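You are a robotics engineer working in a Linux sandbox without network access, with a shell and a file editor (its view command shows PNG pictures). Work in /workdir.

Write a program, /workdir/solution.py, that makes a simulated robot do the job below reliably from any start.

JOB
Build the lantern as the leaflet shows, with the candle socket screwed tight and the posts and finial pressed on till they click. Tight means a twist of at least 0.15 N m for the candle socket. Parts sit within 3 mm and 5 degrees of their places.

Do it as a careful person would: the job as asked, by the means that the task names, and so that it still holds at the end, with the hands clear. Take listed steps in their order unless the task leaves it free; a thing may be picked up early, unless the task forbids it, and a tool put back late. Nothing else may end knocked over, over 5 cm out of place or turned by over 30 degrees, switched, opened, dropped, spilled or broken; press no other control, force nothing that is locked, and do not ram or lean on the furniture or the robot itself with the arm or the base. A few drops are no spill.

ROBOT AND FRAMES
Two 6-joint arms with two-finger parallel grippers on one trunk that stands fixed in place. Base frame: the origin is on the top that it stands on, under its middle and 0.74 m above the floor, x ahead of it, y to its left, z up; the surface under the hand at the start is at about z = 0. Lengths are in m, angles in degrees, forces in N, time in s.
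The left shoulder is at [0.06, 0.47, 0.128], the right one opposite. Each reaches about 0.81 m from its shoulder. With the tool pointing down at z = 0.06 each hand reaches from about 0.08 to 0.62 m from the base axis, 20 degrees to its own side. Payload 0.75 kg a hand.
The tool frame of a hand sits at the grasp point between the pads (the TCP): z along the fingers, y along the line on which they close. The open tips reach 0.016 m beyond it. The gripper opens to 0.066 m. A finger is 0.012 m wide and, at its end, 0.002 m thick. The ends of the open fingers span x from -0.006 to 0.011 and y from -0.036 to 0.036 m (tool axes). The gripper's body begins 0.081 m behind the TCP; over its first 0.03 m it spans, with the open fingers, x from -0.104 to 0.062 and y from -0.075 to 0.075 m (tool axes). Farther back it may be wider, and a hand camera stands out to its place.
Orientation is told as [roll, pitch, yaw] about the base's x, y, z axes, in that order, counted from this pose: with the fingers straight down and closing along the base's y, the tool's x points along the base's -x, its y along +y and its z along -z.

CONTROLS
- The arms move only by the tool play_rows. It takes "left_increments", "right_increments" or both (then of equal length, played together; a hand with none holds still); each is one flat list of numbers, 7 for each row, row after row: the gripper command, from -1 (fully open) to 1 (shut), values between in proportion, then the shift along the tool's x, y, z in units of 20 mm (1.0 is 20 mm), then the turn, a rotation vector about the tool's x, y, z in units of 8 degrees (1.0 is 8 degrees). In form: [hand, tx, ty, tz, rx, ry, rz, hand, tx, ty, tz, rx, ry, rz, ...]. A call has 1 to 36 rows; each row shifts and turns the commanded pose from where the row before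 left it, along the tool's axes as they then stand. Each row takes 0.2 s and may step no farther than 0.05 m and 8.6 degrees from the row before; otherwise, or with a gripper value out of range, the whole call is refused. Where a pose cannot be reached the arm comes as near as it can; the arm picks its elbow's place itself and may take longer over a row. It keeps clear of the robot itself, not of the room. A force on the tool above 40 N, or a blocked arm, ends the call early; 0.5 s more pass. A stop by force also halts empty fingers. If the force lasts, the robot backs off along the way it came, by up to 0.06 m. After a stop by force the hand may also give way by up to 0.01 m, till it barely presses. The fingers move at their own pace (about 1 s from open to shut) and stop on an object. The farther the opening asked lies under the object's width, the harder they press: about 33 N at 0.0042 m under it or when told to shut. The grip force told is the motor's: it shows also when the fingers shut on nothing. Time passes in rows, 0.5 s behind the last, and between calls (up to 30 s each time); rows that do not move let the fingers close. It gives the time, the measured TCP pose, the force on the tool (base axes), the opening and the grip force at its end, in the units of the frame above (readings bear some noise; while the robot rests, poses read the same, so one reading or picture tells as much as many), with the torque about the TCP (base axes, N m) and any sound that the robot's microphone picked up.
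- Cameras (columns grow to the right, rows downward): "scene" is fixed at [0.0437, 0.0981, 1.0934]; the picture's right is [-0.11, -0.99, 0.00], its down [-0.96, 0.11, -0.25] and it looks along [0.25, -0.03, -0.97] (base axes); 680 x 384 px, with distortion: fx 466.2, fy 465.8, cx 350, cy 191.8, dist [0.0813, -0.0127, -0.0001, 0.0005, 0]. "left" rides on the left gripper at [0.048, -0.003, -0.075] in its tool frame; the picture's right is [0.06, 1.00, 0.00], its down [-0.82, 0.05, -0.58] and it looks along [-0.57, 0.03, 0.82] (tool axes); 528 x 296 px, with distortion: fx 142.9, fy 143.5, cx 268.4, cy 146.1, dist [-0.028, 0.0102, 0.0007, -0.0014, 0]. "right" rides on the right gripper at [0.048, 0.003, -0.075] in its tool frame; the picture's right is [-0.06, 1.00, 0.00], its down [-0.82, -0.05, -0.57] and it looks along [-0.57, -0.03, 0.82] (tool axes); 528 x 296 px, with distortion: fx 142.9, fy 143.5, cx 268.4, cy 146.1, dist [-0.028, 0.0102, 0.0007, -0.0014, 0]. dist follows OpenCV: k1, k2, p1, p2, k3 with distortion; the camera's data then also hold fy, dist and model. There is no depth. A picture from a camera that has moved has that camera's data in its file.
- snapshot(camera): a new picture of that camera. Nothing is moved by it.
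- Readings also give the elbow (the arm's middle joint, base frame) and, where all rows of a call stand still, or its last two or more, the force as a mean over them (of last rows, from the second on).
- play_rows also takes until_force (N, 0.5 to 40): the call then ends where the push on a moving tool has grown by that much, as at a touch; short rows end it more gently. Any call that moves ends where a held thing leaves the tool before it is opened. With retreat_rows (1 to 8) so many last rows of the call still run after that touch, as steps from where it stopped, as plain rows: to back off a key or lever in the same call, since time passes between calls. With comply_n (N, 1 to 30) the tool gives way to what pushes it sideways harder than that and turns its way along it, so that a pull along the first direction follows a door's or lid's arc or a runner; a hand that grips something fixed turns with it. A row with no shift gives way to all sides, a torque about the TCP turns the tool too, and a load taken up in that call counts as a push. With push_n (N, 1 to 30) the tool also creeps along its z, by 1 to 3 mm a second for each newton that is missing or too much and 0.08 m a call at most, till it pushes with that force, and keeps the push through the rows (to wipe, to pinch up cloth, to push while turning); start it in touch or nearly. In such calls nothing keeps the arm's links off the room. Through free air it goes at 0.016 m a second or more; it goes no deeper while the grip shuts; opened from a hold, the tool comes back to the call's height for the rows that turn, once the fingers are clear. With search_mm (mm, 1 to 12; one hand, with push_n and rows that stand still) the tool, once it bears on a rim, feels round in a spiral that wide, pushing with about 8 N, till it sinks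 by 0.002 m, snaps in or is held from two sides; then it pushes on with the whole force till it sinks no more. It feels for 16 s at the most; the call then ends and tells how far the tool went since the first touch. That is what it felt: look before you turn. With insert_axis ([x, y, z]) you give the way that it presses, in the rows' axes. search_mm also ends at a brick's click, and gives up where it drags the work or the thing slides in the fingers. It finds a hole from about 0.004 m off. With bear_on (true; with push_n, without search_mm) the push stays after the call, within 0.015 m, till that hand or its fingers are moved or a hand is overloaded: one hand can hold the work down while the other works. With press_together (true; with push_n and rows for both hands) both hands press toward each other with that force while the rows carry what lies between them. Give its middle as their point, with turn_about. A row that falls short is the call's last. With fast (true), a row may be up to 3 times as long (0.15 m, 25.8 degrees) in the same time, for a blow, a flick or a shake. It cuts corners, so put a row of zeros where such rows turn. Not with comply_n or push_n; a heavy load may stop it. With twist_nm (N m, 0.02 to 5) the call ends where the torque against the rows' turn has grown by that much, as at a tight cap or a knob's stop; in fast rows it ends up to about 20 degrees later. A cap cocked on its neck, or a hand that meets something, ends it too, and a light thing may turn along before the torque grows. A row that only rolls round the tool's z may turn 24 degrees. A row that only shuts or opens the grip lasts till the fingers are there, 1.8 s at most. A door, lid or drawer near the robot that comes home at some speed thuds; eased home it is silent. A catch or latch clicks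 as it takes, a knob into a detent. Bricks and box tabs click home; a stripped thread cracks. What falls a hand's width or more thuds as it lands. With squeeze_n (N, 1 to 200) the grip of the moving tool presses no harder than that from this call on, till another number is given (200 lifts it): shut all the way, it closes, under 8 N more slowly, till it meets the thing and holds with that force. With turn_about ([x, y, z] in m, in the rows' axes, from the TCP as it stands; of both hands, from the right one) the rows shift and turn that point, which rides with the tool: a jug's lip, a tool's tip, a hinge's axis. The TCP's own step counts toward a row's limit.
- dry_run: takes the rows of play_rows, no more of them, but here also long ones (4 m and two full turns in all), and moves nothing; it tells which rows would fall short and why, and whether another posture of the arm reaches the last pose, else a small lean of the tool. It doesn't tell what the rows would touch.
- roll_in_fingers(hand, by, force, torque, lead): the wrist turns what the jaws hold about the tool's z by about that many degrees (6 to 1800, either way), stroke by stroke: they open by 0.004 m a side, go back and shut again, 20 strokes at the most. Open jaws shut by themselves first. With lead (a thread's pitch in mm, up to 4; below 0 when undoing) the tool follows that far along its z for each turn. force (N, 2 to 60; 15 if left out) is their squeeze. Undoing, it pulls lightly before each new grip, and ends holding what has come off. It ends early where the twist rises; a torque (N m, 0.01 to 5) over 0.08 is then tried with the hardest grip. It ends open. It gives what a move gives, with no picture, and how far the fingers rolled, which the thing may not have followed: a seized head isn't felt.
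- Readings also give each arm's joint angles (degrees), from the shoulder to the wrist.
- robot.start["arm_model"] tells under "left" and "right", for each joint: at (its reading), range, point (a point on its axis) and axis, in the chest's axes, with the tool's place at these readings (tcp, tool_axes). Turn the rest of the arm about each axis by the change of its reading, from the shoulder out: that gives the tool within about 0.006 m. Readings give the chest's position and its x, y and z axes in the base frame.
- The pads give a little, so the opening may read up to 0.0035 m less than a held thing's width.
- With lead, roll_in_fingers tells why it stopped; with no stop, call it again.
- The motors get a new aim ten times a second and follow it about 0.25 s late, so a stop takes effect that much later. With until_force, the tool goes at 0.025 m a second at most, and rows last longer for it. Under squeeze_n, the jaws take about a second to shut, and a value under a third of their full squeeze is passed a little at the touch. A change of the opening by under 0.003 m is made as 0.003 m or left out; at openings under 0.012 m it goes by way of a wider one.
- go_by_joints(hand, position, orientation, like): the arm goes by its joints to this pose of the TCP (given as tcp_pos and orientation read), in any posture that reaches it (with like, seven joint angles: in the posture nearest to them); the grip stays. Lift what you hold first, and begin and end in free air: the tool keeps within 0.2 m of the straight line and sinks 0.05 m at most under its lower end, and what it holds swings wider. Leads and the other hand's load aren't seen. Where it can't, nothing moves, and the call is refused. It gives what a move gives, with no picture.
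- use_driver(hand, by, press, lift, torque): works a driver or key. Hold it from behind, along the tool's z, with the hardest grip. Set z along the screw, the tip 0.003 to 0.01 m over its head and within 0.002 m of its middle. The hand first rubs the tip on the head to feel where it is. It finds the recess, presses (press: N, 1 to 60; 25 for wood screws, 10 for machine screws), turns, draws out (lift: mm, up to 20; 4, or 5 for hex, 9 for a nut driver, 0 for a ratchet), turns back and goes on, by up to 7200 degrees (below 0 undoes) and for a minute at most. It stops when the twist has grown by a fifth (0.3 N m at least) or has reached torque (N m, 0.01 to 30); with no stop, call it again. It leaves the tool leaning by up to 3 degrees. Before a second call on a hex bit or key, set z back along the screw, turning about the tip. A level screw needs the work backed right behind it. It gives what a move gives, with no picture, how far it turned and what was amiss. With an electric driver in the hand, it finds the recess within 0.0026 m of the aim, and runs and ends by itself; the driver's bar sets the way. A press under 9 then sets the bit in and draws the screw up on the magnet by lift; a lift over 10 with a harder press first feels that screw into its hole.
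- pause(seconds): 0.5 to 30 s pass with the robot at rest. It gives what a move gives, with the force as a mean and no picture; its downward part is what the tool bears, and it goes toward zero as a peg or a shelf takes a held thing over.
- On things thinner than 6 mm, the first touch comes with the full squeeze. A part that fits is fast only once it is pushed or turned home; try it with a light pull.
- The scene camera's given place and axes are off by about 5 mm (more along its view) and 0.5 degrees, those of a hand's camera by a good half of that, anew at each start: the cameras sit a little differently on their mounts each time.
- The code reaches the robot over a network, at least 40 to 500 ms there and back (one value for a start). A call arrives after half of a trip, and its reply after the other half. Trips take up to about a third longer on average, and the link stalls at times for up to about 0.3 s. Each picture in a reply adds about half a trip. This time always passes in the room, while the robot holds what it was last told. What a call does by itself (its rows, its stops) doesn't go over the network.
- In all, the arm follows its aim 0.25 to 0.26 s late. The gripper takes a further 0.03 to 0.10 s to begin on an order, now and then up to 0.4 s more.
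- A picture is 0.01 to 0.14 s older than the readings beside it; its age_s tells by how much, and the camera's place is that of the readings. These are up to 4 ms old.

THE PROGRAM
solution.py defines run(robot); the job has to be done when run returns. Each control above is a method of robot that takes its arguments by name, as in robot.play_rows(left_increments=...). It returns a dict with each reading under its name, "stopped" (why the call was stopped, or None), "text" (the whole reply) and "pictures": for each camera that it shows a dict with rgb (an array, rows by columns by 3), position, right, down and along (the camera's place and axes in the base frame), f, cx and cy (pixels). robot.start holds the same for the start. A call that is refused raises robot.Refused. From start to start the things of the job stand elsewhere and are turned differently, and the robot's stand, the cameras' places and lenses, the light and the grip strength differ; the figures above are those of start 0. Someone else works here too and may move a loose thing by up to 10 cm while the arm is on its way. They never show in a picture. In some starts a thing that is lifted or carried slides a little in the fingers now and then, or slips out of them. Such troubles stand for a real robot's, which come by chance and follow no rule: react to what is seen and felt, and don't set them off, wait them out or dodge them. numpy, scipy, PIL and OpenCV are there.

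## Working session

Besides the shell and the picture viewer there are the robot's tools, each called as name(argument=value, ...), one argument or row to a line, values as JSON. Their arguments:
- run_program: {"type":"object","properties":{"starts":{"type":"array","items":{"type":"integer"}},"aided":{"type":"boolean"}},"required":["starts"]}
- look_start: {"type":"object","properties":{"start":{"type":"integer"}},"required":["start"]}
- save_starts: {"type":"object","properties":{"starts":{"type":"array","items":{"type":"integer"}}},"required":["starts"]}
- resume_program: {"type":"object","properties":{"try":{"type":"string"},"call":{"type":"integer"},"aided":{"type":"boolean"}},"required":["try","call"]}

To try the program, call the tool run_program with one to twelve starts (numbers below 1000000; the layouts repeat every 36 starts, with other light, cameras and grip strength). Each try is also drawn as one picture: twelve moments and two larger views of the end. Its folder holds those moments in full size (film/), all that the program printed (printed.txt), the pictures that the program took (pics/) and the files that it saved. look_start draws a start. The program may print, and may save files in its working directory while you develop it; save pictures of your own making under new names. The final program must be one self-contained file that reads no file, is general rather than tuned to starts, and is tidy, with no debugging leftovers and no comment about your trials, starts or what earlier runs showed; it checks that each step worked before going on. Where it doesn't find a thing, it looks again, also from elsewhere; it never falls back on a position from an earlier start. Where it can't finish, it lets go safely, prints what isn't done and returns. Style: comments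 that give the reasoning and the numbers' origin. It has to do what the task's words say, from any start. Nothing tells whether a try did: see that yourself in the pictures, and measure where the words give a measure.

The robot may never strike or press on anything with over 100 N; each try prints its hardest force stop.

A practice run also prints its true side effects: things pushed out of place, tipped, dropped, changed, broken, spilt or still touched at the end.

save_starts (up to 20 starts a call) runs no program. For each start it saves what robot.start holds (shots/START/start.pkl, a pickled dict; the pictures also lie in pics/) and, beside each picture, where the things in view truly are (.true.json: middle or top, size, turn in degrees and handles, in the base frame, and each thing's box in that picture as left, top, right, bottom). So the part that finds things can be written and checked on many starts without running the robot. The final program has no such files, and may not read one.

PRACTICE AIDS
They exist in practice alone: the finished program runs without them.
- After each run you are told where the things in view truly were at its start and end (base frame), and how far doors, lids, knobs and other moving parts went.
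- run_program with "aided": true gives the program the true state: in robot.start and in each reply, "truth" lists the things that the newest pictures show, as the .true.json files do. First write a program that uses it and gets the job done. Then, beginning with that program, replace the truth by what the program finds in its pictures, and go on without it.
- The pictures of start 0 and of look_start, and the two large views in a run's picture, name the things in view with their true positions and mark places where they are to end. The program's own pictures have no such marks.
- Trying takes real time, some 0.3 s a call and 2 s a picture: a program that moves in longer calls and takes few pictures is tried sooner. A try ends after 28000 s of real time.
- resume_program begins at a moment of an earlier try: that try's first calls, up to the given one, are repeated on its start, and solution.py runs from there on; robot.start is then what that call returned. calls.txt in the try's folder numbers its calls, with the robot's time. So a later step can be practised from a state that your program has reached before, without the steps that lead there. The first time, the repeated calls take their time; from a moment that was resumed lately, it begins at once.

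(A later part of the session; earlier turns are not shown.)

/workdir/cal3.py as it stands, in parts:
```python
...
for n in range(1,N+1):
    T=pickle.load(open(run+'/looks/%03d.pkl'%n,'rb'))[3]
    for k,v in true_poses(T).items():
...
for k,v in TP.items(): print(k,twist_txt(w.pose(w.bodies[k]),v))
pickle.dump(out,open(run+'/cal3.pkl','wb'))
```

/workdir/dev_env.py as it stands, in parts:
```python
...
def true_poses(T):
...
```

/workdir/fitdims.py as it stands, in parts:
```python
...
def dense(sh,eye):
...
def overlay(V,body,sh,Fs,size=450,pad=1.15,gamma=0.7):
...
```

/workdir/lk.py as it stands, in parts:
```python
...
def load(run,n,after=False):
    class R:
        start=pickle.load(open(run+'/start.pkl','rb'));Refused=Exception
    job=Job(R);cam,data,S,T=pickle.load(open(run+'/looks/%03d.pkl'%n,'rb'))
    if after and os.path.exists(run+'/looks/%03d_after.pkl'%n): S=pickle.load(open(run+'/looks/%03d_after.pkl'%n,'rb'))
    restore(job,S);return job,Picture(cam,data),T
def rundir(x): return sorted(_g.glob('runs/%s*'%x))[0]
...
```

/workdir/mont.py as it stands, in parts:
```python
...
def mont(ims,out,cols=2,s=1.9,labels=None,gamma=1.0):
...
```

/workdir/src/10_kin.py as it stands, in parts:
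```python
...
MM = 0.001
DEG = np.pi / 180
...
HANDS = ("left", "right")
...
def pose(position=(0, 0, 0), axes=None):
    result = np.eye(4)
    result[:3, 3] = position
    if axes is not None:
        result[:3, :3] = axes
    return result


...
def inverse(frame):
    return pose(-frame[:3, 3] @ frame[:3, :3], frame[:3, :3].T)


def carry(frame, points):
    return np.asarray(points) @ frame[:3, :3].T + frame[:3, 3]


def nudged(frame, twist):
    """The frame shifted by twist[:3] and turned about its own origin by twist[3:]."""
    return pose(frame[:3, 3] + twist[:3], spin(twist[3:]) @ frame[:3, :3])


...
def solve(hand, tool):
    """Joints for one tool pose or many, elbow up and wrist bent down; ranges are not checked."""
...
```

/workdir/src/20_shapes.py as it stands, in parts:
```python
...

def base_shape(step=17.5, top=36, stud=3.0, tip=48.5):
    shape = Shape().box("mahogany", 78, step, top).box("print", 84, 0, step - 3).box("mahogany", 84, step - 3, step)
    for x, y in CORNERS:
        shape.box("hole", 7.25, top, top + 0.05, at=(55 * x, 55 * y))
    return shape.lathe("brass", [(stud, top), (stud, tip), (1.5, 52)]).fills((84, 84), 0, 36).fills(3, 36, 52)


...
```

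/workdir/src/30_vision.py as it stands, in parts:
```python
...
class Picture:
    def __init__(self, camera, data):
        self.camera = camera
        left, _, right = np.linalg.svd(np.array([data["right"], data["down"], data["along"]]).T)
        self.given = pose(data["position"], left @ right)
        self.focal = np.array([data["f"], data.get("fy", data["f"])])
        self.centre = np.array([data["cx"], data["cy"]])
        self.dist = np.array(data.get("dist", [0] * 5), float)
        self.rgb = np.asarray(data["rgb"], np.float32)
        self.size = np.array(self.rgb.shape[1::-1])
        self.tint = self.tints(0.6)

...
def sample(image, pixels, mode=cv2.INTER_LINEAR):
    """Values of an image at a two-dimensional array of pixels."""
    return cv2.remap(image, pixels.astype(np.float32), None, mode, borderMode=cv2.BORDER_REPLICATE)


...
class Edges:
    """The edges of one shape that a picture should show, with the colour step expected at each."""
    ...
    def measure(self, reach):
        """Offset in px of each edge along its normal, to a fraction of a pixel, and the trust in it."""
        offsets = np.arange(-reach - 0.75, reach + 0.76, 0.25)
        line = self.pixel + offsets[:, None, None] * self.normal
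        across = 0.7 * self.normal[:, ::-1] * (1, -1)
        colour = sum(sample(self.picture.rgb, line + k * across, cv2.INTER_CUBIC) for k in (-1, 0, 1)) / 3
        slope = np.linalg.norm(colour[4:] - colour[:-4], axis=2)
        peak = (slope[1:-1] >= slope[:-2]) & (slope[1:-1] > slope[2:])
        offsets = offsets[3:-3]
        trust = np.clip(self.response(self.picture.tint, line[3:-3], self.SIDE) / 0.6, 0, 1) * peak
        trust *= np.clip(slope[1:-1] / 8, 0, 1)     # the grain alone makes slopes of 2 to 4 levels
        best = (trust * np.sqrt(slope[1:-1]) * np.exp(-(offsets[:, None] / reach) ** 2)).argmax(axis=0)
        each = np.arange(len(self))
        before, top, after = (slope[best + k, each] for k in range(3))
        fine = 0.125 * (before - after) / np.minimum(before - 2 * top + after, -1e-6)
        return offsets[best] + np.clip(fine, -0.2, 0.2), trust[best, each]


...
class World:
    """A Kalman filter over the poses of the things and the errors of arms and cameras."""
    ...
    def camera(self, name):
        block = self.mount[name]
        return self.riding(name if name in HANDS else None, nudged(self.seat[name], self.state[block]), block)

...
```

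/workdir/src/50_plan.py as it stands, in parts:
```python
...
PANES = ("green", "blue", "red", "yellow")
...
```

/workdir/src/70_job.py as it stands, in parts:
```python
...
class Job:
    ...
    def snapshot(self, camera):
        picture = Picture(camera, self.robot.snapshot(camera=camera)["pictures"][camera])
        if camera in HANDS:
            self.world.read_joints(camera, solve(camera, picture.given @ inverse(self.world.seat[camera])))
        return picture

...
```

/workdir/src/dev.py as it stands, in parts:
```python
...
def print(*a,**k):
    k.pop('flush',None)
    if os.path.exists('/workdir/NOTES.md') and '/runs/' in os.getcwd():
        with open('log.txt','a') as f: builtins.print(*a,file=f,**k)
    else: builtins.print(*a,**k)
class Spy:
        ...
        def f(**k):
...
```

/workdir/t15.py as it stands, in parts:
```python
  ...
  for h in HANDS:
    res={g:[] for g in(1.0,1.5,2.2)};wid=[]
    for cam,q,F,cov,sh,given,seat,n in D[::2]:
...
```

```bash
cd /workdir && python3 - <<'E'
s=open('src/30_vision.py').read()
s=s.replace('''        self.size = np.array(self.rgb.shape[1::-1])
''','''        self.light = (self.rgb / 255) ** 2.2    # a blurred edge is symmetric in light, not in levels
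        self.size = np.array(self.rgb.shape[1::-1])
''')
s=s.replace('''        colour = sum(sample(self.picture.rgb, line + k * across, cv2.INTER_CUBIC) for k in (-1, 0, 1)) / 3
        slope = np.linalg.norm(colour[4:] - colour[:-4], axis=2)
''','''        light = sum(sample(self.picture.light, line + k * across, cv2.INTER_CUBIC) for k in (-1, 0, 1)) / 3
        slope = np.linalg.norm(light[4:] - light[:-4], axis=2)
        levels = 255 * np.maximum(light, 0) ** (1 / 2.2)
        contrast = np.linalg.norm(levels[5:-1] - levels[1:-5], axis=2)
''')
s=s.replace("trust *= np.clip(slope[1:-1] / 8, 0, 1)     #","trust *= np.clip(contrast / 8, 0, 1)        #")
s=s.replace("best = (trust * np.sqrt(slope[1:-1]) *","best = (trust * np.sqrt(contrast) *")
s=s.replace("np.minimum(before - 2 * top + after, -1e-6)","np.minimum(before - 2 * top + after, -1e-9)")
open('src/30_vision.py','w').write(s)
E
cat fitdims.py; sed -i 's/for g in(1.0,1.5,2.2)/for g in(1.0,)/' t15.py; python3 t15.py
```

```text
from t2 import *
from scipy.spatial import cKDTree
def views_of(W,L,idx,anchors):
    """camera poses from the filter, anchored on the given bodies"""
    V=[]
    for i in idx:
        n,h,r,p,c=L[i];pic=Picture(h,p);set_arm(W,r,pic)
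        for k in anchors: W.observe(pic,W.bodies[k])
        V.append((pic,W.camera(h)[0],W.scene()))
    return V
def fit(V,body,frame,make,par,sig,psig=(1,1,.3,.1,.1,1),reaches=(4,3,2,2,1.5,1.5),vs=(0.7,0.2)):
    names=list(par);p0=np.array([par[k] for k in names],float);p=p0.copy();tw=np.zeros(6);vt=np.zeros((len(V),6))
    sg=np.r_[[sig.get(k,sig['*']) for k in names],np.array(psig)*([MM]*3+[DEG]*3),np.tile([vs[0]*MM]*3+[vs[1]*DEG]*3,len(V))]
    for reach in reaches:
        A=[];b=[];w=[]
        sh=make(**dict(zip(names,p)))
        shs=[make(**dict(zip(names,p+0.05*np.eye(len(p))[k]))) for k in range(len(p))]
        for j,(pic,cam,scene) in enumerate(V):
            F=nudged(frame,tw+vt[j]);sc=[(s,f) for s,f in scene if s is not body.shape]+[(sh,F)]
            e=Edges(pic,cam,sh,F,sc)
            if len(e)<5: continue
            off,tr=e.measure(reach);J=np.einsum('ni,nij->nj',e.normal,e.motion)
            D=np.zeros((len(e),len(p)));eye=carry(inverse(F),cam[:3,3])
            for k,s2 in enumerate(shs):
                pts,dr=s2.outline(eye,0.2*MM) if 0 else dense(s2,eye)
                d,ii=cKDTree(np.c_[pts,dr*0.01]).query(np.c_[e.local,e.along*0.01])
                dd=pts[ii]-e.local;dd-=e.along*(dd*e.along).sum(1)[:,None]
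                if k==0: pts0,dr0=dense(sh,eye);i0=cKDTree(np.c_[pts0,dr0*0.01]).query(np.c_[e.local,e.along*0.01])[1]
                dd=(pts[i0]-pts0[i0]) if len(pts)==len(pts0) else dd*0
                D[:,k]=((dd@F[:3,:3].T)*J[:,:3]).sum(1)/0.05
            row=np.zeros((len(e),len(sg)));row[:,:len(p)]=D;row[:,len(p):len(p)+6]=J;row[:,len(p)+6+6*j:len(p)+12+6*j]=J
            A.append(row);b.append(off);w.append(tr/0.3**2/3)
        A=np.vstack(A);b=np.concatenate(b);w=np.concatenate(w);cur=np.r_[p-p0,tw,vt.ravel()];x=np.zeros(len(sg))
        for _ in range(5):
            ww=w/(1+((b-A@x)/(0.3*reach))**2);H=A.T@(ww[:,None]*A)+np.diag(sg**-2.);x=np.linalg.solve(H,A.T@(ww*b)-cur/sg**2)
        p+=x[:len(p)];tw+=x[len(p):len(p)+6];vt+=x[len(p)+6:].reshape(-1,6)
    sd=np.sqrt(np.diag(np.linalg.inv(H)));res=b-A@x
    print(' '.join('%s=%.2f(%.2f)'%(k,v,s) for k,v,s in zip(names,p,sd)),'| tw',tw[:3]/MM,tw[3:]/DEG,'rms %.2f inl %.2f'%(np.sqrt(np.mean(res[np.abs(res)<.8]**2)),np.mean(np.abs(res)<.8)))
    return make(**dict(zip(names,p))),[nudged(frame,tw+v) for v in vt]
def dense(sh,eye):
    L=list(sh.lines);P=[];Dr=[]
    for x,y,r0,z0,r1,z1 in sh.cones:
        off=eye[:2]-(x,y);c=np.clip((r0+(r1-r0)*(eye[2]-z0)/(z1-z0))/(np.hypot(*off)+1e-9),-1,1)
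        for a in heading(off)+np.arccos(c)*np.array([1,-1]): L.append([np.array([x+r*np.cos(a),y+r*np.sin(a),z]) for r,z in((r0,z0),(r1,z1))])
    t=np.linspace(0,1,100)[:,None]
    for a,b in L: P.append(a+t*(b-a));Dr.append(np.tile(unit(b-a),(100,1)))
    a=np.arange(200)*np.pi/100
    for x,y,r,z in sh.rings: P.append(np.c_[x+r*np.cos(a),y+r*np.sin(a),np.full(200,z)]);Dr.append(np.c_[-np.sin(a),np.cos(a),0*a])
    return np.vstack(P),np.vstack(Dr)
def overlay(V,body,sh,Fs,size=450,pad=1.15,gamma=0.7):
    ims=[]
    for (pic,cam,scene),F in zip(V,Fs):
        e=Edges(pic,cam,sh,F,[(s,f) for s,f in scene if s is not body.shape]+[(sh,F)])
        if len(e)<3: continue
        lo,hi=e.pixel.min(0),e.pixel.max(0);box=int(min(max(hi-lo)*pad+6,290));x0,y0=np.clip((lo+hi)/2-box/2,0,pic.size-box).astype(int);s=size/box
        im=cv2.resize((255*(pic.rgb[y0:y0+box,x0:x0+box]/255.)**gamma).astype(np.uint8),(size,size),interpolation=cv2.INTER_CUBIC)
        for u,sg,cr in zip(e.pixel,e.signed,e.crease):
            cv2.circle(im,tuple(np.round(((u-(x0,y0)+0.5)*s-0.5)*8).astype(int)),9,(0,255,0) if sg else (0,255,255) if cr else (255,0,255),-1,cv2.LINE_AA,3)
        ims.append(im[::-1,::-1])
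    return ims
012_start9 left edge width 1.65 | g1.0 [ 0.33 -0.05  0.12] sd [0.03 0.13] 8
012_start9 right edge width 2.01 | g1.0 [ 0.23 -0.02  0.11] sd [0.03 0.01] 3
012_start22 left edge width 1.26 | g1.0 [ 0.36 -0.16  0.15] sd [0.08 0.15] 5
012_start22 right edge width 2.95 | g1.0 [ 0.32 -0.02  0.16] sd [0. 0.] 1
```

```bash
cd /workdir && cat > fd.py <<'E'
# refit shape dims from the looks of runs: python3 fd.py
from lk import *
from scipy.spatial import cKDTree
src=open('fitdims.py').read();exec(src[src.index('def dense'):])
import inspect
def views(runs,name,near=0.3,pick=None,held=None):
    V=[]
    for rn in runs:
        run=rundir(rn);N=len([f for f in os.listdir(run+'/looks') if 'after' not in f])
        cal={d[-1]:d for d in pickle.load(open(run+'/cal3.pkl','rb'))} if os.path.exists(run+'/cal3.pkl') else {}
        for n in range(1,N+1):
            if not os.path.exists(run+'/looks/%03d.pkl'%n) or (pick and not pick(n)): continue
            if n not in cal and not os.path.exists(run+'/looks/%03d_after.pkl'%n): continue
            job,pic,T=load(run,n,True);w=job.world
            if pic.camera=='scene': continue
            cam=w.camera(pic.camera)[0]
            if n in cal:
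                cam=cal[n][2]
                for k,v in true_poses(T).items():
                    if k[:4]!='post' and k not in PANES and k!='rack': w.bodies[k].local=v
            for b in w.bodies.values():
                if (b.name==name or (name=='post' and b.name[:4]=='post') or (name=='pane' and b.name in PANES)) and b.local is not None and np.linalg.norm(w.pose(b)[:3,3]-cam[:3,3])<near:
                    if held is None or held==(b.parent in HANDS): V.append((pic,cam,w.scene(without=[b]),w.pose(b),b.name,(rn,n)))
    return V
def fit(V,make,names,vs=(0.8,0.4),sig=1.5,reaches=(2.5,2,1.5,1.5),fixed={}):
    D0={k:v.default for k,v in inspect.signature(make).parameters.items()};D0.update(fixed)
    p0=np.array([D0[k] for k in names],float);p=p0.copy();vt=np.zeros((len(V),6));sv=np.r_[[vs[0]*MM]*3,[vs[1]*DEG]*3];m=len(p)
    mk=lambda p,nm:make(*([nm] if 'colour' in D0 else []),**{**fixed,**dict(zip(names,p))})
    for reach in reaches:
        S={nm:[mk(p+0.05*np.eye(m+1)[k,1:],nm) for k in range(m+1)] for nm in set(v[4] for v in V)};R=[]
        for j,(pic,cam,scene,frame,nm,_) in enumerate(V):
            sh=S[nm][0];F=nudged(frame,vt[j]);e=Edges(pic,cam,sh,F,scene+[(sh,F)])
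            if len(e)<15: continue
            off,tr=e.measure(reach);J=np.einsum('ni,nij->nj',e.normal,e.motion);eye=carry(inverse(F),cam[:3,3])
            pts0,dr0=dense(sh,eye);i0=cKDTree(np.c_[pts0,dr0*0.01]).query(np.c_[e.local,e.along*0.01])[1]
            D=np.stack([(((dense(s2,eye)[0][i0]-pts0[i0])@F[:3,:3].T)*J[:,:3]).sum(1)/0.05 for s2 in S[nm][1:]],1)
            R.append((j,D,J,off,tr/.3**2/max(1,tr.sum()/40),tr))
        x=np.zeros(m);y={r[0]:np.zeros(6) for r in R}
        for _ in range(5):
            H=np.eye(m)/sig**2;g=-(p-p0)/sig**2;K={}
            for j,D,J,off,w,tr in R:
                w=w/(1+((off-D@x-J@y[j])/(.25*reach))**2);Hj=np.linalg.inv(J.T@(w[:,None]*J)+np.diag(sv**-2.));C=D.T@(w[:,None]*J);gj=J.T@(w*off)-vt[j]/sv**2
                H+=D.T@(w[:,None]*D)-C@Hj@C.T;g+=D.T@(w*off)-C@Hj@gj;K[j]=(Hj,C,gj)
            x=np.linalg.solve(H,g);y={j:Hj@(gj-C.T@x) for j,(Hj,C,gj) in K.items()}
        p+=x
        for j in y: vt[j]+=y[j]
    sh=[np.mean((np.abs(off-D@x-J@y[j])<.8)&(tr>.35)) for j,D,J,off,w,tr in R]
    print(make.__name__,len(R),' '.join('%s=%.2f(%.2f)'%a for a in zip(names,p,np.sqrt(np.diag(np.linalg.inv(H))))),'share %.2f'%np.mean(sh),flush=True)
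    return [(V[j],mk(p,V[j][4]),nudged(V[j][3],vt[j])) for j in y]
def show(R,k=8,size=450):
    class B: shape=None
    R=sorted(R,key=lambda r:np.linalg.norm(r[2][:3,3]-r[0][1][:3,3]));R=R[::max(1,len(R)//(2*k))][:k]
    ims=[overlay([(v[0],v[1],v[2])],B,sh,[F],size)[0] for v,sh,F in R];mont(ims,'v/a.png',4,1,[str(r[0][5]) for r in R])
E
sed -i 's/def base_shape(step=17.5, top=36, stud=3.0, tip=48.5):/def base_shape(step=17.5, top=36, stud=3.0, tip=48.5, half=78, hole=7.6, at=55):/; s/box("mahogany", 78, step, top)/box("mahogany", half, step, top)/; s/shape.box("hole", 7.25, top, top + 0.05, at=(55 \* x, 55 \* y))/shape.box("hole", hole, top, top + 0.05, at=(at * x, at * y))/' src/20_shapes.py
(python3 cal3.py 012_start9 > f1.txt &  python3 cal3.py 012_start22 > f2.txt; wait); python3 cal4.py 012_start9 012_start22 | head -25
cat > t16.py <<'E'
from fd import *
R=['012_start9','012_start22','011']
if sys.argv[1]=='a':
    fit(views(R,'base',.25,lambda n:n%2==0),base_shape,['step','stud','tip','half','hole','at'])
    fit(views(R,'dish',.22),dish_shape,['foot','rim','high','wall','floor','inner','hole'])
    fit(views(R,'socket',.22),socket_shape,['stem','neck','shoulder','cup','high'])
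    fit(views(R,'finial',.25),finial_shape,['collar','neck','belly','waist','upper','shoulder','high'])
else:
    fit(views(R,'candle',.28),candle_shape,['radius','high'])
    fit(views(R,'frame',.4),frame_shape,['outer','inner','high','hole'])
    fit(views(R,'roof',.3),roof_shape,['eaves','low','ridge','high','chimney','cap'])
    fit(views(R,'pane',.22,lambda n:n%3==0),pane_shape,['half','thick','high','border'],vs=(1,1))
    fit(views(R,'post',.25),post_shape,['half','high','peg','tip','groove'],vs=(1,.6))
E
(python3 t16.py a > f1.txt &  python3 t16.py b > f2.txt; wait); cat f1.txt f2.txt
```

```text
q+m
  start9 l 54 ev 613 [0.7 0.7 0.6 1.3 1.7 1.4] dq [ 1.2  0.4 -0.1 -2.5 -0.7  1.1] []
  start9 r 55 ev 674 [0.8 0.8 1.  1.2 1.6 1. ] dq [ 0.1 -0.7  0.3  1.4 -1.2  2.3] []
  start22 l 52 ev 485 [0.9 0.7 0.9 1.3 1.5 0.9] dq [ 0.   0.2  0.1 -0.1 -0.   1.2] []
  start22 r 55 ev 474 [0.8 0.8 0.8 1.6 1.6 1. ] dq [ 0.5 -0.6  0.4  0.3 -1.9  0.8] []
q+m+sag
  start9 l 54 ev 620 [0.7 0.7 0.5 1.3 1.7 1.3] dq [ 1.2  0.6 -0.3 -2.5 -0.7  1.1] [ 0.   0.1 -0.1 -0.1  0.1 -0.2]
  start9 r 55 ev 604 [0.8 0.8 0.7 1.4 1.6 0.9] dq [ 0.1 -1.2  1.   1.4 -1.1  2.3] [ 0.  -0.3  0.4 -0.2 -0.1 -0.1]
  start22 l 52 ev 510 [0.9 0.7 0.9 1.2 1.5 0.9] dq [ 0.   0.2  0.  -0.1 -0.1  1.2] [ 0.  -0.  -0.   0.1  0.1 -0.1]
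  start22 r 55 ev 485 [0.8 0.8 0.7 1.6 1.5 1. ] dq [ 0.5 -0.9  0.1  0.3 -2.   0.8] [ 0.  -0.1 -0.2  0.   0.  -0.1]
q+m+gain
  start9 l 54 ev 629 [0.7 0.7 0.5 1.3 1.7 1.3] dq [ 1.2  0.4 -0.2 -2.5 -0.7  1.1] [ 0.2 -0.1  0.1 -0.1  0.1 -0. ]
  start9 r 55 ev 566 [0.7 0.7 0.7 1.4 1.6 1.2] dq [ 0.  -1.1  0.2  1.4 -0.9  2.3] [ 1.1  0.8  0.  -0.4 -0.2  0. ]
  start22 l 52 ev 506 [0.9 0.7 0.9 1.2 1.5 0.9] dq [ 0.   0.2 -0.  -0.1  0.   1.2] [0.2 0.3 0.3 0.1 0.3 0. ]
  start22 r 55 ev 473 [0.9 0.8 0.8 1.6 1.5 0.9] dq [ 0.4 -0.9  0.6  0.3 -2.   0.8] [ 0.6  0.5  0.   0.1 -0.1  0.1]
q+m+foot
  start9 l 54 ev 353 [0.5 0.6 0.4 0.9 1.  0.9] dq [ 0.6  0.2 -0.1 -2.3 -0.6  0.6] [-1.5 -1.  -0.7  0.6 -0.6 -0.2]
  start9 r 55 ev 388 [0.6 0.5 0.5 1.1 1.4 0.8] dq [-0.3  0.  -0.7  1.2 -1.   1.8] [-3.1 -1.   0.1  0.3  1.1 -0.1]
  start22 l 52 ev 360 [0.8 0.6 0.6 1.  1.5 0.8] dq [-0.1  0.3  0.1  0.1  0.   1.1] [-0.1 -0.1 -0.6 -0.2 -1.   0. ]
  start22 r 55 ev 360 [0.7 0.6 0.7 1.2 1.3 1. ] dq [ 0.1 -0.  -0.1  0.2 -1.9  0.4] [-2.9 -0.4  0.1  0.6  0.1  0. ]
q+m+ft
  start9 l 54 ev 407 [0.5 0.6 0.5 1.  1.  1.1] dq [ 0.6  0.3 -0.1 -2.5 -0.6  0.6] [-2.1 -1.3 -0.6]
  start9 r 55 ev 445 [0.7 0.5 0.6 1.1 1.4 1. ] dq [-0.2  0.  -0.7  1.4 -1.   1.9] [-2.2 -1.3  0.1]
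  start22 l 52 ev 455 [0.9 0.7 0.8 1.2 1.4 0.9] dq [-0.2  0.1  0.1 -0.1  0.1  1. ] [-0.7 -0.4 -0.6]
  start22 r 55 ev 358 [0.7 0.6 0.7 1.2 1.3 1. ] dq [ 0.1 -0.2 -0.1  0.3 -1.9  0.4] [-2.8 -0.5  0.2]
base_shape 36 step=18.22(0.14) stud=2.89(0.05) tip=49.38(0.22) half=78.12(0.04) hole=7.72(0.02) at=55.09(0.03) share 0.89
dish_shape 19 foot=24.04(0.06) rim=27.78(0.05) high=10.58(0.06) wall=1.30(1.50) floor=1.49(0.07) inner=22.97(0.04) hole=3.61(0.05) share 0.83
socket_shape 12 stem=8.94(0.06) neck=14.18(0.23) shoulder=18.81(0.14) cup=14.41(0.04) high=38.53(0.12) share 0.72
finial_shape 4 collar=10.69(0.08) neck=11.65(0.46) belly=13.83(0.08) waist=19.66(0.22) upper=10.72(0.10) shoulder=28.83(0.20) high=33.99(0.21) share 0.93
candle_shape 4 radius=9.73(0.04) high=57.32(0.21) share 0.94
frame_shape 1 outer=71.75(0.20) inner=40.20(1.50) high=12.86(0.39) hole=5.39(0.15) share 1.00
roof_shape 10 eaves=65.32(0.48) low=12.22(0.48) ridge=18.91(0.27) high=47.00(0.30) chimney=15.82(0.10) cap=67.40(0.08) share 0.32
pane_shape 21 half=47.61(0.21) thick=1.81(0.03) high=127.57(0.41) border=9.32(0.14) share 0.84
post_shape 21 half=11.60(0.02) high=130.12(0.39) peg=4.20(0.07) tip=141.84(0.40) groove=2.65(0.01) share 0.81
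```

```bash
cd /workdir && cat > t16.py <<'E'
from fd import *
R=['012_start9','012_start22','011']
class B: shape=None
ims=[]
for r in (fit(views(R,'dish',.16),dish_shape,['foot','rim','high','floor','inner','hole']),fit(views(R,'socket',.16),socket_shape,['stem','neck','shoulder','cup','high']),
   fit(views(R,'roof',.3),roof_shape,['eaves','low','ridge','high','chimney','cap'])):
    r=sorted(r,key=lambda r:np.linalg.norm(r[2][:3,3]-r[0][1][:3,3]));r=r[::max(1,len(r)//4)][:4]
    ims+=[overlay([(v[0],v[1],v[2])],B,sh,[F],450)[0] for v,sh,F in r]
mont(ims,'v/a.png',4,1)
E
python3 t16.py
```

```text
dish_shape 15 foot=24.17(0.06) rim=27.63(0.05) high=10.88(0.06) floor=1.76(0.07) inner=22.89(0.05) hole=3.60(0.05) share 0.81
socket_shape 10 stem=8.94(0.06) neck=14.14(0.23) shoulder=18.97(0.14) cup=14.46(0.05) high=38.51(0.12) share 0.73
roof_shape 10 eaves=65.32(0.48) low=12.22(0.48) ridge=18.91(0.27) high=47.00(0.30) chimney=15.82(0.10) cap=67.40(0.08) share 0.32
```

View /workdir/v/a.png

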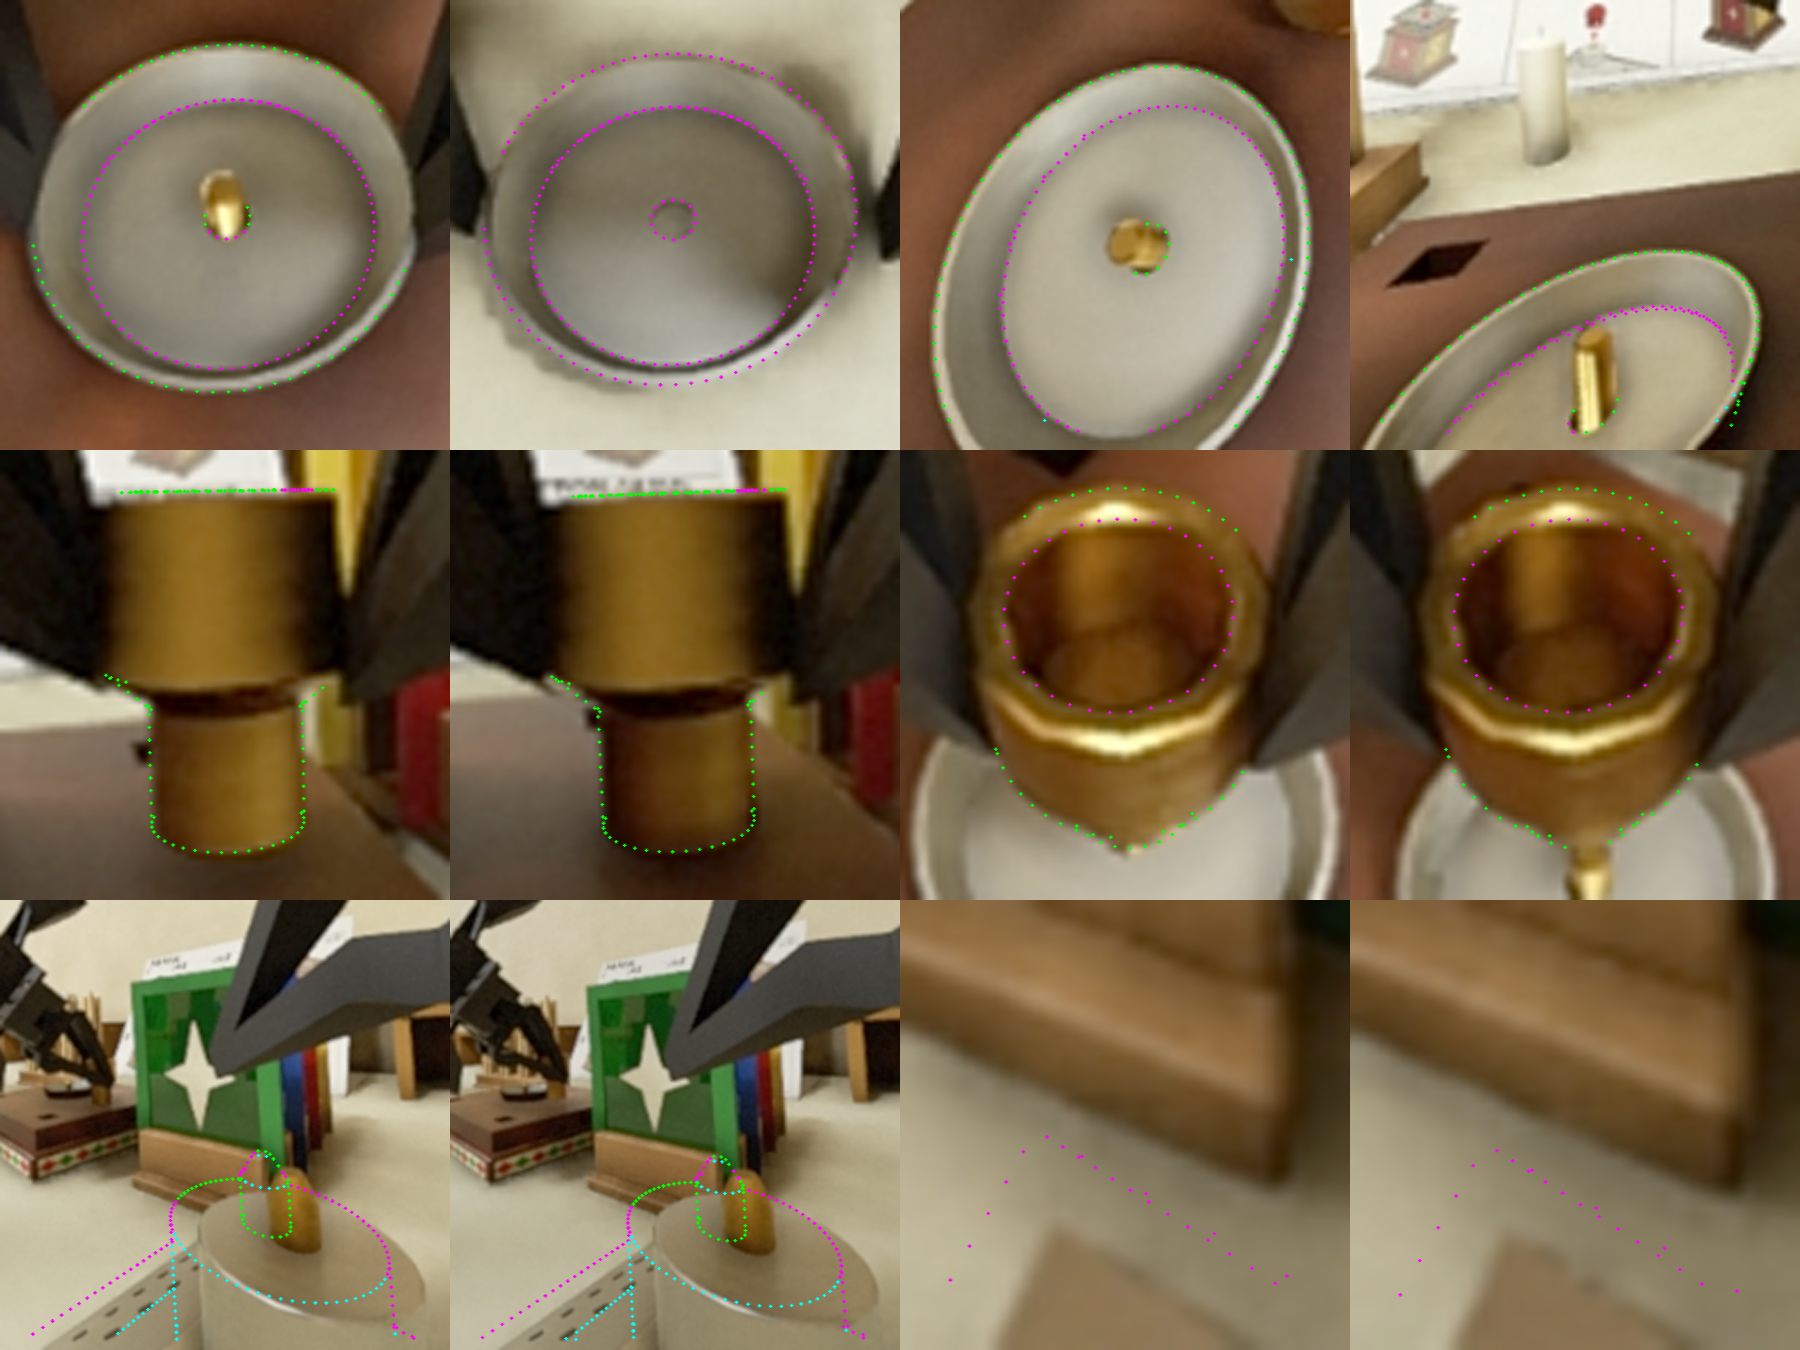

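```bash
cd /workdir
cat > solution.py <<'E'
import numpy as np
def run(robot):
    f=open('log.txt','w')
    def show(tag,r):
        T=[t for t in robot.snapshot(camera='left')['truth'] if t['name'] in('candle socket','lantern base')]
        extra=[l for l in r['text'].splitlines() if not l.startswith(('left_','right_','chest','time'))]
        print(tag,'t',r['time'],r['left_tcp_pos'],'j6',r['left_joint angles'][-1],'F',r['left_contact_force'],'M',r['left_ft_torque'],'w',r['left_width'],r['stopped'],extra,[(t['centre'],t['foot_top_z'][0],t['yaw']) for t in T],file=f,flush=True)
    show('start',robot.pause(seconds=0.5))
    for by in(60,180,360,360,360,360):
        show('roll %d'%by,robot.roll_in_fingers(hand='left',by=by,force=20,torque=0.25,lead=1.0))
E
```

```text
(no output)
```

resume_program(
  try="011_start9",
  call=82,
  aided=true,
)

```text
start 9: the program ran to its end; ended at 399 s after 14 calls; force stops 0; side effects: far base is still touched; far dish is still touched; picture: runs/013_start9/film.png
truly, at the start (base frame, m): lantern base middle [0.245, 0.059, 0.026], turned -98.0 degrees; drip dish middle [0.095, 0.099, 0.006], turned 51.0 degrees; lantern candle middle [0.445, 0.12, 0.031], turned -107.0 degrees; blue pane middle [0.259, -0.105, 0.072], turned -90.0 degrees; yellow pane middle [0.349, -0.105, 0.072], turned -90.0 degrees; red pane middle [0.304, -0.105, 0.072], turned -90.0 degrees; green pane middle [0.211, -0.105, 0.072], turned -90.0 degrees; top frame middle [0.407, -0.338, 0.007], turned 36.0 degrees; tin roof middle [0.087, -0.189, 0.04], turned 171.0 degrees; candle socket middle [0.186, 0.309, 0.015], turned -165.0 degrees; grooved post middle [0.405, 0.355, 0.088], turned -90.0 degrees; grooved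 post middle [0.405, 0.299, 0.088], turned -90.0 degrees; grooved post middle [0.405, 0.243, 0.088], turned -90.0 degrees; grooved post middle [0.405, 0.187, 0.088], turned -90.0 degrees; roof finial middle [0.229, 0.24, 0.013], turned 12.0 degrees; pane holder middle [0.28, -0.105, 0.017], turned -90.0 degrees
truly, at the end (base frame, m): lantern base middle [0.244, 0.06, 0.026], turned -99.0 degrees; drip dish middle [0.243, 0.06, 0.042], turned -109.0 degrees; lantern candle middle [0.445, 0.12, 0.031], turned -107.0 degrees; blue pane middle [0.259, -0.105, 0.072], turned -90.0 degrees; yellow pane middle [0.349, -0.105, 0.072], turned -90.0 degrees; red pane middle [0.304, -0.105, 0.072], turned -90.0 degrees; green pane middle [0.211, -0.105, 0.072], turned -90.0 degrees; top frame middle [0.407, -0.338, 0.007], turned 36.0 degrees; tin roof middle [0.087, -0.189, 0.04], turned 171.0 degrees; candle socket middle [0.244, 0.06, 0.059], turned -139.0 degrees; grooved post middle [0.405, 0.355, 0.088], turned -90.0 degrees; grooved post middle [0.405, 0.299, 0.088], turned -90.0 degrees; grooved post middle [0.405, 0.243, 0.088], turned -90.0 degrees; grooved post middle [0.405, 0.187, 0.088], turned -90.0 degrees; roof finial middle [0.229, 0.24, 0.013], turned 12.0 degrees; pane holder middle [0.28, -0.105, 0.017], turned -90.0 degrees
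```

```bash
cd /workdir && cat $(ls -d runs/* | tail -1)/log.txt
```

```text
start t 125.6 [0.2451, 0.0605, 0.0782] j6 -3.0 F [0.1, 0.9, 12.1] M [0.34, 0.15, -0.03] w 0.0262 None [] [([0.245, 0.059, 0.026], 0.0, -98.0), ([0.245, 0.059, 0.06], 0.041, 180.0)]
roll 60 t 132.4 [0.2445, 0.0591, 0.0738] j6 -62.4 F [0.3, -2.1, 3.4] M [0.02, 0.15, 0.1] w 0.0413 None ['fingers rolled: 60.0', 'strokes: 1'] [([0.245, 0.059, 0.026], 0.0, -98.0), ([0.245, 0.059, 0.06], 0.041, 120.0)]
roll 180 t 155.9 [0.2428, 0.0616, 0.071] j6 -62.5 F [2.5, -3.3, 0.5] M [0.09, -0.04, 0.05] w 0.0648 None ['fingers rolled: 180.0', 'strokes: 3'] [([0.244, 0.059, 0.026], 0.0, -99.0), ([0.244, 0.059, 0.06], 0.04, -59.0)]
roll 360 t 216.7 [0.2433, 0.0613, 0.068] j6 -158.9 F [1.8, -1.3, 1.6] M [0.03, 0.11, 0.02] w 0.0658 None ['fingers rolled: 271.0', 'strokes: 4'] [([0.244, 0.06, 0.026], 0.0, -99.0), ([0.244, 0.06, 0.059], 0.04, 30.0)]
roll 360 t 284.8 [0.2429, 0.0626, 0.061] j6 -160.7 F [0.2, 0.8, 2.0] M [-0.14, 0.0, 0.1] w 0.0655 None ['fingers rolled: 171.0', 'strokes: 4'] [([0.244, 0.06, 0.026], 0.0, -99.0), ([0.244, 0.06, 0.059], 0.039, -139.0)]
roll 360 t 344.2 [0.2426, 0.0628, 0.0582] j6 -167.1 F [-0.7, 0.8, 2.3] M [-0.1, -0.01, 0.12] w 0.066 None ['fingers rolled: 137.0', 'strokes: 4'] [([0.244, 0.06, 0.026], 0.0, -99.0), ([0.244, 0.06, 0.059], 0.039, -139.0)]
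roll 360 t 399.1 [0.243, 0.0618, 0.0556] j6 -175.2 F [2.1, -2.1, 3.1] M [-0.04, 0.06, 0.11] w 0.0528 the arm has no room for the strokes ['fingers rolled: 34.0', 'strokes: 3', 'stopped: the arm has no room for the strokes'] [([0.244, 0.06, 0.026], 0.0, -99.0), ([0.244, 0.06, 0.059], 0.039, -139.0)]
```

```bash
cd /workdir && cat > solution.py <<'E'
import numpy as np
def run(robot):
    f=open('log.txt','w')
    def show(tag,r,look=True):
        T=[t for t in robot.snapshot(camera='left')['truth'] if t['name'] in('candle socket','lantern base','drip dish')] if look else []
        extra=[l for l in r['text'].splitlines() if not l.startswith(('left_','right_','chest','time','left joints'))]
        print(tag,'t',r['time'],r['left_tcp_pos'],'j6',r['left_joint angles'][-1],'F',r['left_contact_force'],'M',r['left_ft_torque'],'w',r['left_width'],r['left_grasp_force'],r['stopped'],extra,[(t['centre'][:2],t['foot_top_z'][0],t['yaw']) for t in T],file=f,flush=True)
        return r
    play=lambda rows,**k:robot.play_rows(left_increments=[x for r in rows for x in r],**k)
    r=show('relieve',play([[1,0,0,-0.25,0,0,0],[1,0,0,0,0,0,0]]))
    for twist in(0.2,0.2,0.2,0.2,0.2,0.2,0.2,0.3,0.45,0.7):
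        j=r['left_joint angles'][-1];n=int((j+140)/16)
        r=show('turn %.2f'%twist,play([[1,0,0,0,0,0,2]]*n,twist_nm=twist))
        show('  rest',robot.pause(seconds=0.5),False) if r['stopped'] else 0
        r=play([[-0.2,0,0,0,0,0,0]]*2)
        n=int((100-r['left_joint angles'][-1])/24)
        r=show('  back',play([[-0.2,0,0,0,0,0,-3]]*n+[[-0.2,0,0,0,0,0,0]]+[[1,0,0,0,0,0,0]]*2),False)
E
```

```text
(no output)
```

resume_program(
  try="011_start9",
  call=82,
  aided=true,
)

```text
start 9: the program ran to its end; ended at 202 s after 46 calls; force stops 0; side effects: none; picture: runs/014_start9/film.png
truly, at the start (base frame, m): lantern base middle [0.245, 0.059, 0.026], turned -98.0 degrees; drip dish middle [0.095, 0.099, 0.006], turned 51.0 degrees; lantern candle middle [0.445, 0.12, 0.031], turned -107.0 degrees; blue pane middle [0.259, -0.105, 0.072], turned -90.0 degrees; yellow pane middle [0.349, -0.105, 0.072], turned -90.0 degrees; red pane middle [0.304, -0.105, 0.072], turned -90.0 degrees; green pane middle [0.211, -0.105, 0.072], turned -90.0 degrees; top frame middle [0.407, -0.338, 0.007], turned 36.0 degrees; tin roof middle [0.087, -0.189, 0.04], turned 171.0 degrees; candle socket middle [0.186, 0.309, 0.015], turned -165.0 degrees; grooved post middle [0.405, 0.355, 0.088], turned -90.0 degrees; grooved post middle [0.405, 0.299, 0.088], turned -90.0 degrees; grooved post middle [0.405, 0.243, 0.088], turned -90.0 degrees; grooved post middle [0.405, 0.187, 0.088], turned -90.0 degrees; roof finial middle [0.229, 0.24, 0.013], turned 12.0 degrees; pane holder middle [0.28, -0.105, 0.017], turned -90.0 degrees
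truly, at the end (base frame, m): lantern base middle [0.26, 0.023, 0.026], turned -114.0 degrees; drip dish middle [0.261, 0.024, 0.042], turned 50.0 degrees; lantern candle middle [0.445, 0.12, 0.031], turned -107.0 degrees; blue pane middle [0.256, -0.123, 0.072], turned -97.0 degrees; yellow pane middle [0.346, -0.134, 0.072], turned -96.0 degrees; red pane middle [0.3, -0.13, 0.072], turned -97.0 degrees; green pane middle [0.211, -0.117, 0.072], turned -97.0 degrees; top frame middle [0.407, -0.338, 0.007], turned 36.0 degrees; tin roof middle [0.087, -0.189, 0.04], turned 171.0 degrees; candle socket middle [0.26, 0.023, 0.057], turned 139.0 degrees; grooved post middle [0.405, 0.355, 0.088], turned -90.0 degrees; grooved post middle [0.405, 0.299, 0.088], turned -90.0 degrees; grooved post middle [0.405, 0.243, 0.088], turned -90.0 degrees; grooved post middle [0.405, 0.187, 0.088], turned -90.0 degrees; roof finial middle [0.229, 0.24, 0.013], turned 12.0 degrees; pane holder middle [0.278, -0.126, 0.017], turned -97.0 degrees
```

```bash
cd /workdir && cat $(ls -d runs/* | tail -1)/log.txt
```

```text
relieve t 125.5 [0.2452, 0.0605, 0.0785] j6 -3.0 F [-2.0, 4.2, 3.9] M [-0.05, -0.06, -0.02] w 0.0262 33.3 None [] [([0.245, 0.059], 0.0, -98.0), ([0.246, 0.059], 0.036, 67.0), ([0.245, 0.059], 0.041, 180.0)]
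turn 0.20 t 127.9 [0.2431, 0.0621, 0.0782] j6 -130.3 F [-3.2, 5.7, 5.3] M [-0.13, -0.12, 0.11] w 0.0262 33.1 None [] [([0.245, 0.059], 0.0, -98.0), ([0.246, 0.059], 0.036, 67.0), ([0.245, 0.059], 0.041, 52.0)]
  back t 132.7 [0.2443, 0.0612, 0.0769] j6 84.8 F [-0.6, 0.7, 3.2] M [0.0, 0.0, -0.17] w 0.0276 33.3 None [] []
turn 0.20 t 136.1 [0.2451, 0.0612, 0.0761] j6 -138.4 F [-0.5, 1.5, 1.6] M [0.32, -0.13, 0.07] w 0.0276 32.7 None [] [([0.245, 0.058], 0.0, -98.0), ([0.246, 0.059], 0.036, 67.0), ([0.245, 0.058], 0.04, -172.0)]
  back t 141.6 [0.2446, 0.0618, 0.0759] j6 77.2 F [-2.9, 7.2, -0.2] M [-0.37, -0.04, -0.07] w 0.0283 33.2 None [] []
turn 0.20 t 145.5 [0.2446, 0.0618, 0.0754] j6 -130.4 F [0.0, -0.9, 3.3] M [0.34, -0.03, 0.08] w 0.0283 32.8 None [] [([0.245, 0.058], 0.0, -98.0), ([0.246, 0.059], 0.036, 67.0), ([0.245, 0.058], 0.039, -20.0)]
  back t 150.4 [0.2445, 0.0614, 0.0752] j6 85.1 F [-3.6, 7.4, 0.2] M [-0.32, -0.11, -0.06] w 0.0283 32.9 None [] []
turn 0.20 t 153.7 [0.2446, 0.0615, 0.0744] j6 -138.1 F [-0.5, -1.1, 1.1] M [0.28, -0.05, 0.1] w 0.0283 33.6 None [] [([0.245, 0.058], 0.0, -98.0), ([0.246, 0.059], 0.036, 67.0), ([0.245, 0.058], 0.039, 117.0)]
  back t 158.8 [0.2442, 0.0616, 0.0747] j6 77.2 F [-1.7, 3.9, 0.3] M [-0.3, -0.05, -0.04] w 0.0276 33.3 None [] []
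turn 0.20 t 161.9 [0.2449, 0.0617, 0.0741] j6 -130.2 F [0.9, -1.0, 2.0] M [0.38, -0.07, 0.05] w 0.0274 32.9 None [] [([0.245, 0.059], 0.0, -98.0), ([0.246, 0.059], 0.036, 67.0), ([0.245, 0.059], 0.038, -91.0)]
  back t 166.8 [0.2445, 0.0617, 0.0741] j6 85.1 F [0.4, -0.9, 1.8] M [0.04, 0.08, -0.1] w 0.0271 33.0 None [] []
turn 0.20 t 170.1 [0.2472, 0.0635, 0.0739] j6 -31.4 F [2.0, -1.9, 1.3] M [0.11, 0.16, -0.38] w 0.0271 33.0 stopped in row 8 (left hand): the torque grew by the amount asked; the commanded pose is now the measured one ['stopped in row 8 (left hand): the torque grew by the amount asked; the commanded pose is now the measured one'] [([0.248, 0.06], 0.0, -107.0), ([0.248, 0.061], 0.036, 58.0), ([0.248, 0.06], 0.038, 153.0)]
  rest t 171.2 [0.2472, 0.0635, 0.0738] j6 -30.9 F [0.7, -1.7, 1.7] M [0.13, 0.2, -0.24] w 0.0271 32.9 None [] []
  back t 175.3 [0.2468, 0.0632, 0.0738] j6 89.2 F [-1.8, 3.1, 0.2] M [-0.34, -0.16, 0.07] w 0.0281 32.6 None [] []
turn 0.20 t 176.3 [0.2488, 0.0641, 0.0737] j6 84.7 F [2.4, -0.6, 2.8] M [-0.29, 0.08, -0.28] w 0.0283 32.5 stopped in row 2 (left hand): the torque grew by the amount asked; the commanded pose is now the measured one ['stopped in row 2 (left hand): the torque grew by the amount asked; the commanded pose is now the measured one'] [([0.248, 0.06], 0.0, -108.0), ([0.249, 0.061], 0.036, 57.0), ([0.248, 0.06], 0.038, 160.0)]
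  rest t 177.4 [0.2488, 0.0641, 0.0737] j6 85.0 F [2.8, -2.5, 1.9] M [-0.06, 0.05, -0.19] w 0.0283 32.9 None [] []
  back t 180.0 [0.2487, 0.064, 0.0736] j6 85.2 F [-1.2, 4.5, 0.8] M [-0.27, -0.04, -0.02] w 0.0283 33.1 None [] []
turn 0.30 t 181.6 [0.248, 0.0637, 0.0736] j6 45.7 F [1.4, -1.3, 2.5] M [-0.09, 0.09, -0.44] w 0.0276 33.2 stopped in row 4 (left hand): the torque grew by the amount asked; the commanded pose is now the measured one ['stopped in row 4 (left hand): the torque grew by the amount asked; the commanded pose is now the measured one'] [([0.248, 0.061], 0.0, -110.0), ([0.249, 0.061], 0.036, 55.0), ([0.248, 0.061], 0.038, 145.0)]
  rest t 182.7 [0.248, 0.0637, 0.0736] j6 46.1 F [0.2, -1.4, 1.8] M [0.13, 0.12, -0.32] w 0.0276 32.9 None [] []
  back t 186.1 [0.2472, 0.0635, 0.0732] j6 94.2 F [2.8, -5.0, 2.8] M [0.33, 0.24, -0.09] w 0.0276 33.3 None [] []
turn 0.45 t 188.8 [0.2451, 0.0666, 0.0736] j6 5.4 F [0.5, -0.2, 1.8] M [-0.11, 0.01, -0.06] w 0.0 25.8 stopped in row 6 (left hand): the held thing left the tool; the commanded pose is now the measured one ['stopped in row 6 (left hand): the held thing left the tool; the commanded pose is now the measured one'] [([0.261, 0.045], 0.0, -116.0), ([0.261, 0.045], 0.036, 49.0), ([0.261, 0.045], 0.038, 137.0)]
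  rest t 189.9 [0.2451, 0.0666, 0.0736] j6 5.4 F [-0.2, -0.8, 0.8] M [0.05, 0.1, -0.05] w 0.0 25.9 None [] []
  back t 194.1 [0.2376, 0.0634, 0.0739] j6 77.5 F [-2.0, -0.2, 0.9] M [-0.03, -0.01, -0.12] w 0.0 24.1 None [] []
turn 0.70 t 197.2 [0.2551, 0.0737, 0.074] j6 -129.3 F [3.5, 0.8, 5.5] M [0.06, 0.17, 0.23] w 0.0 23.9 None [] [([0.262, 0.045], 0.0, -117.0), ([0.263, 0.045], 0.036, 48.0), ([0.262, 0.045], 0.038, 137.0)]
  back t 202.3 [0.2445, 0.0658, 0.0749] j6 85.7 F [-1.1, 1.0, 0.9] M [0.04, 0.1, -0.06] w 0.0 25.5 None [] []
```

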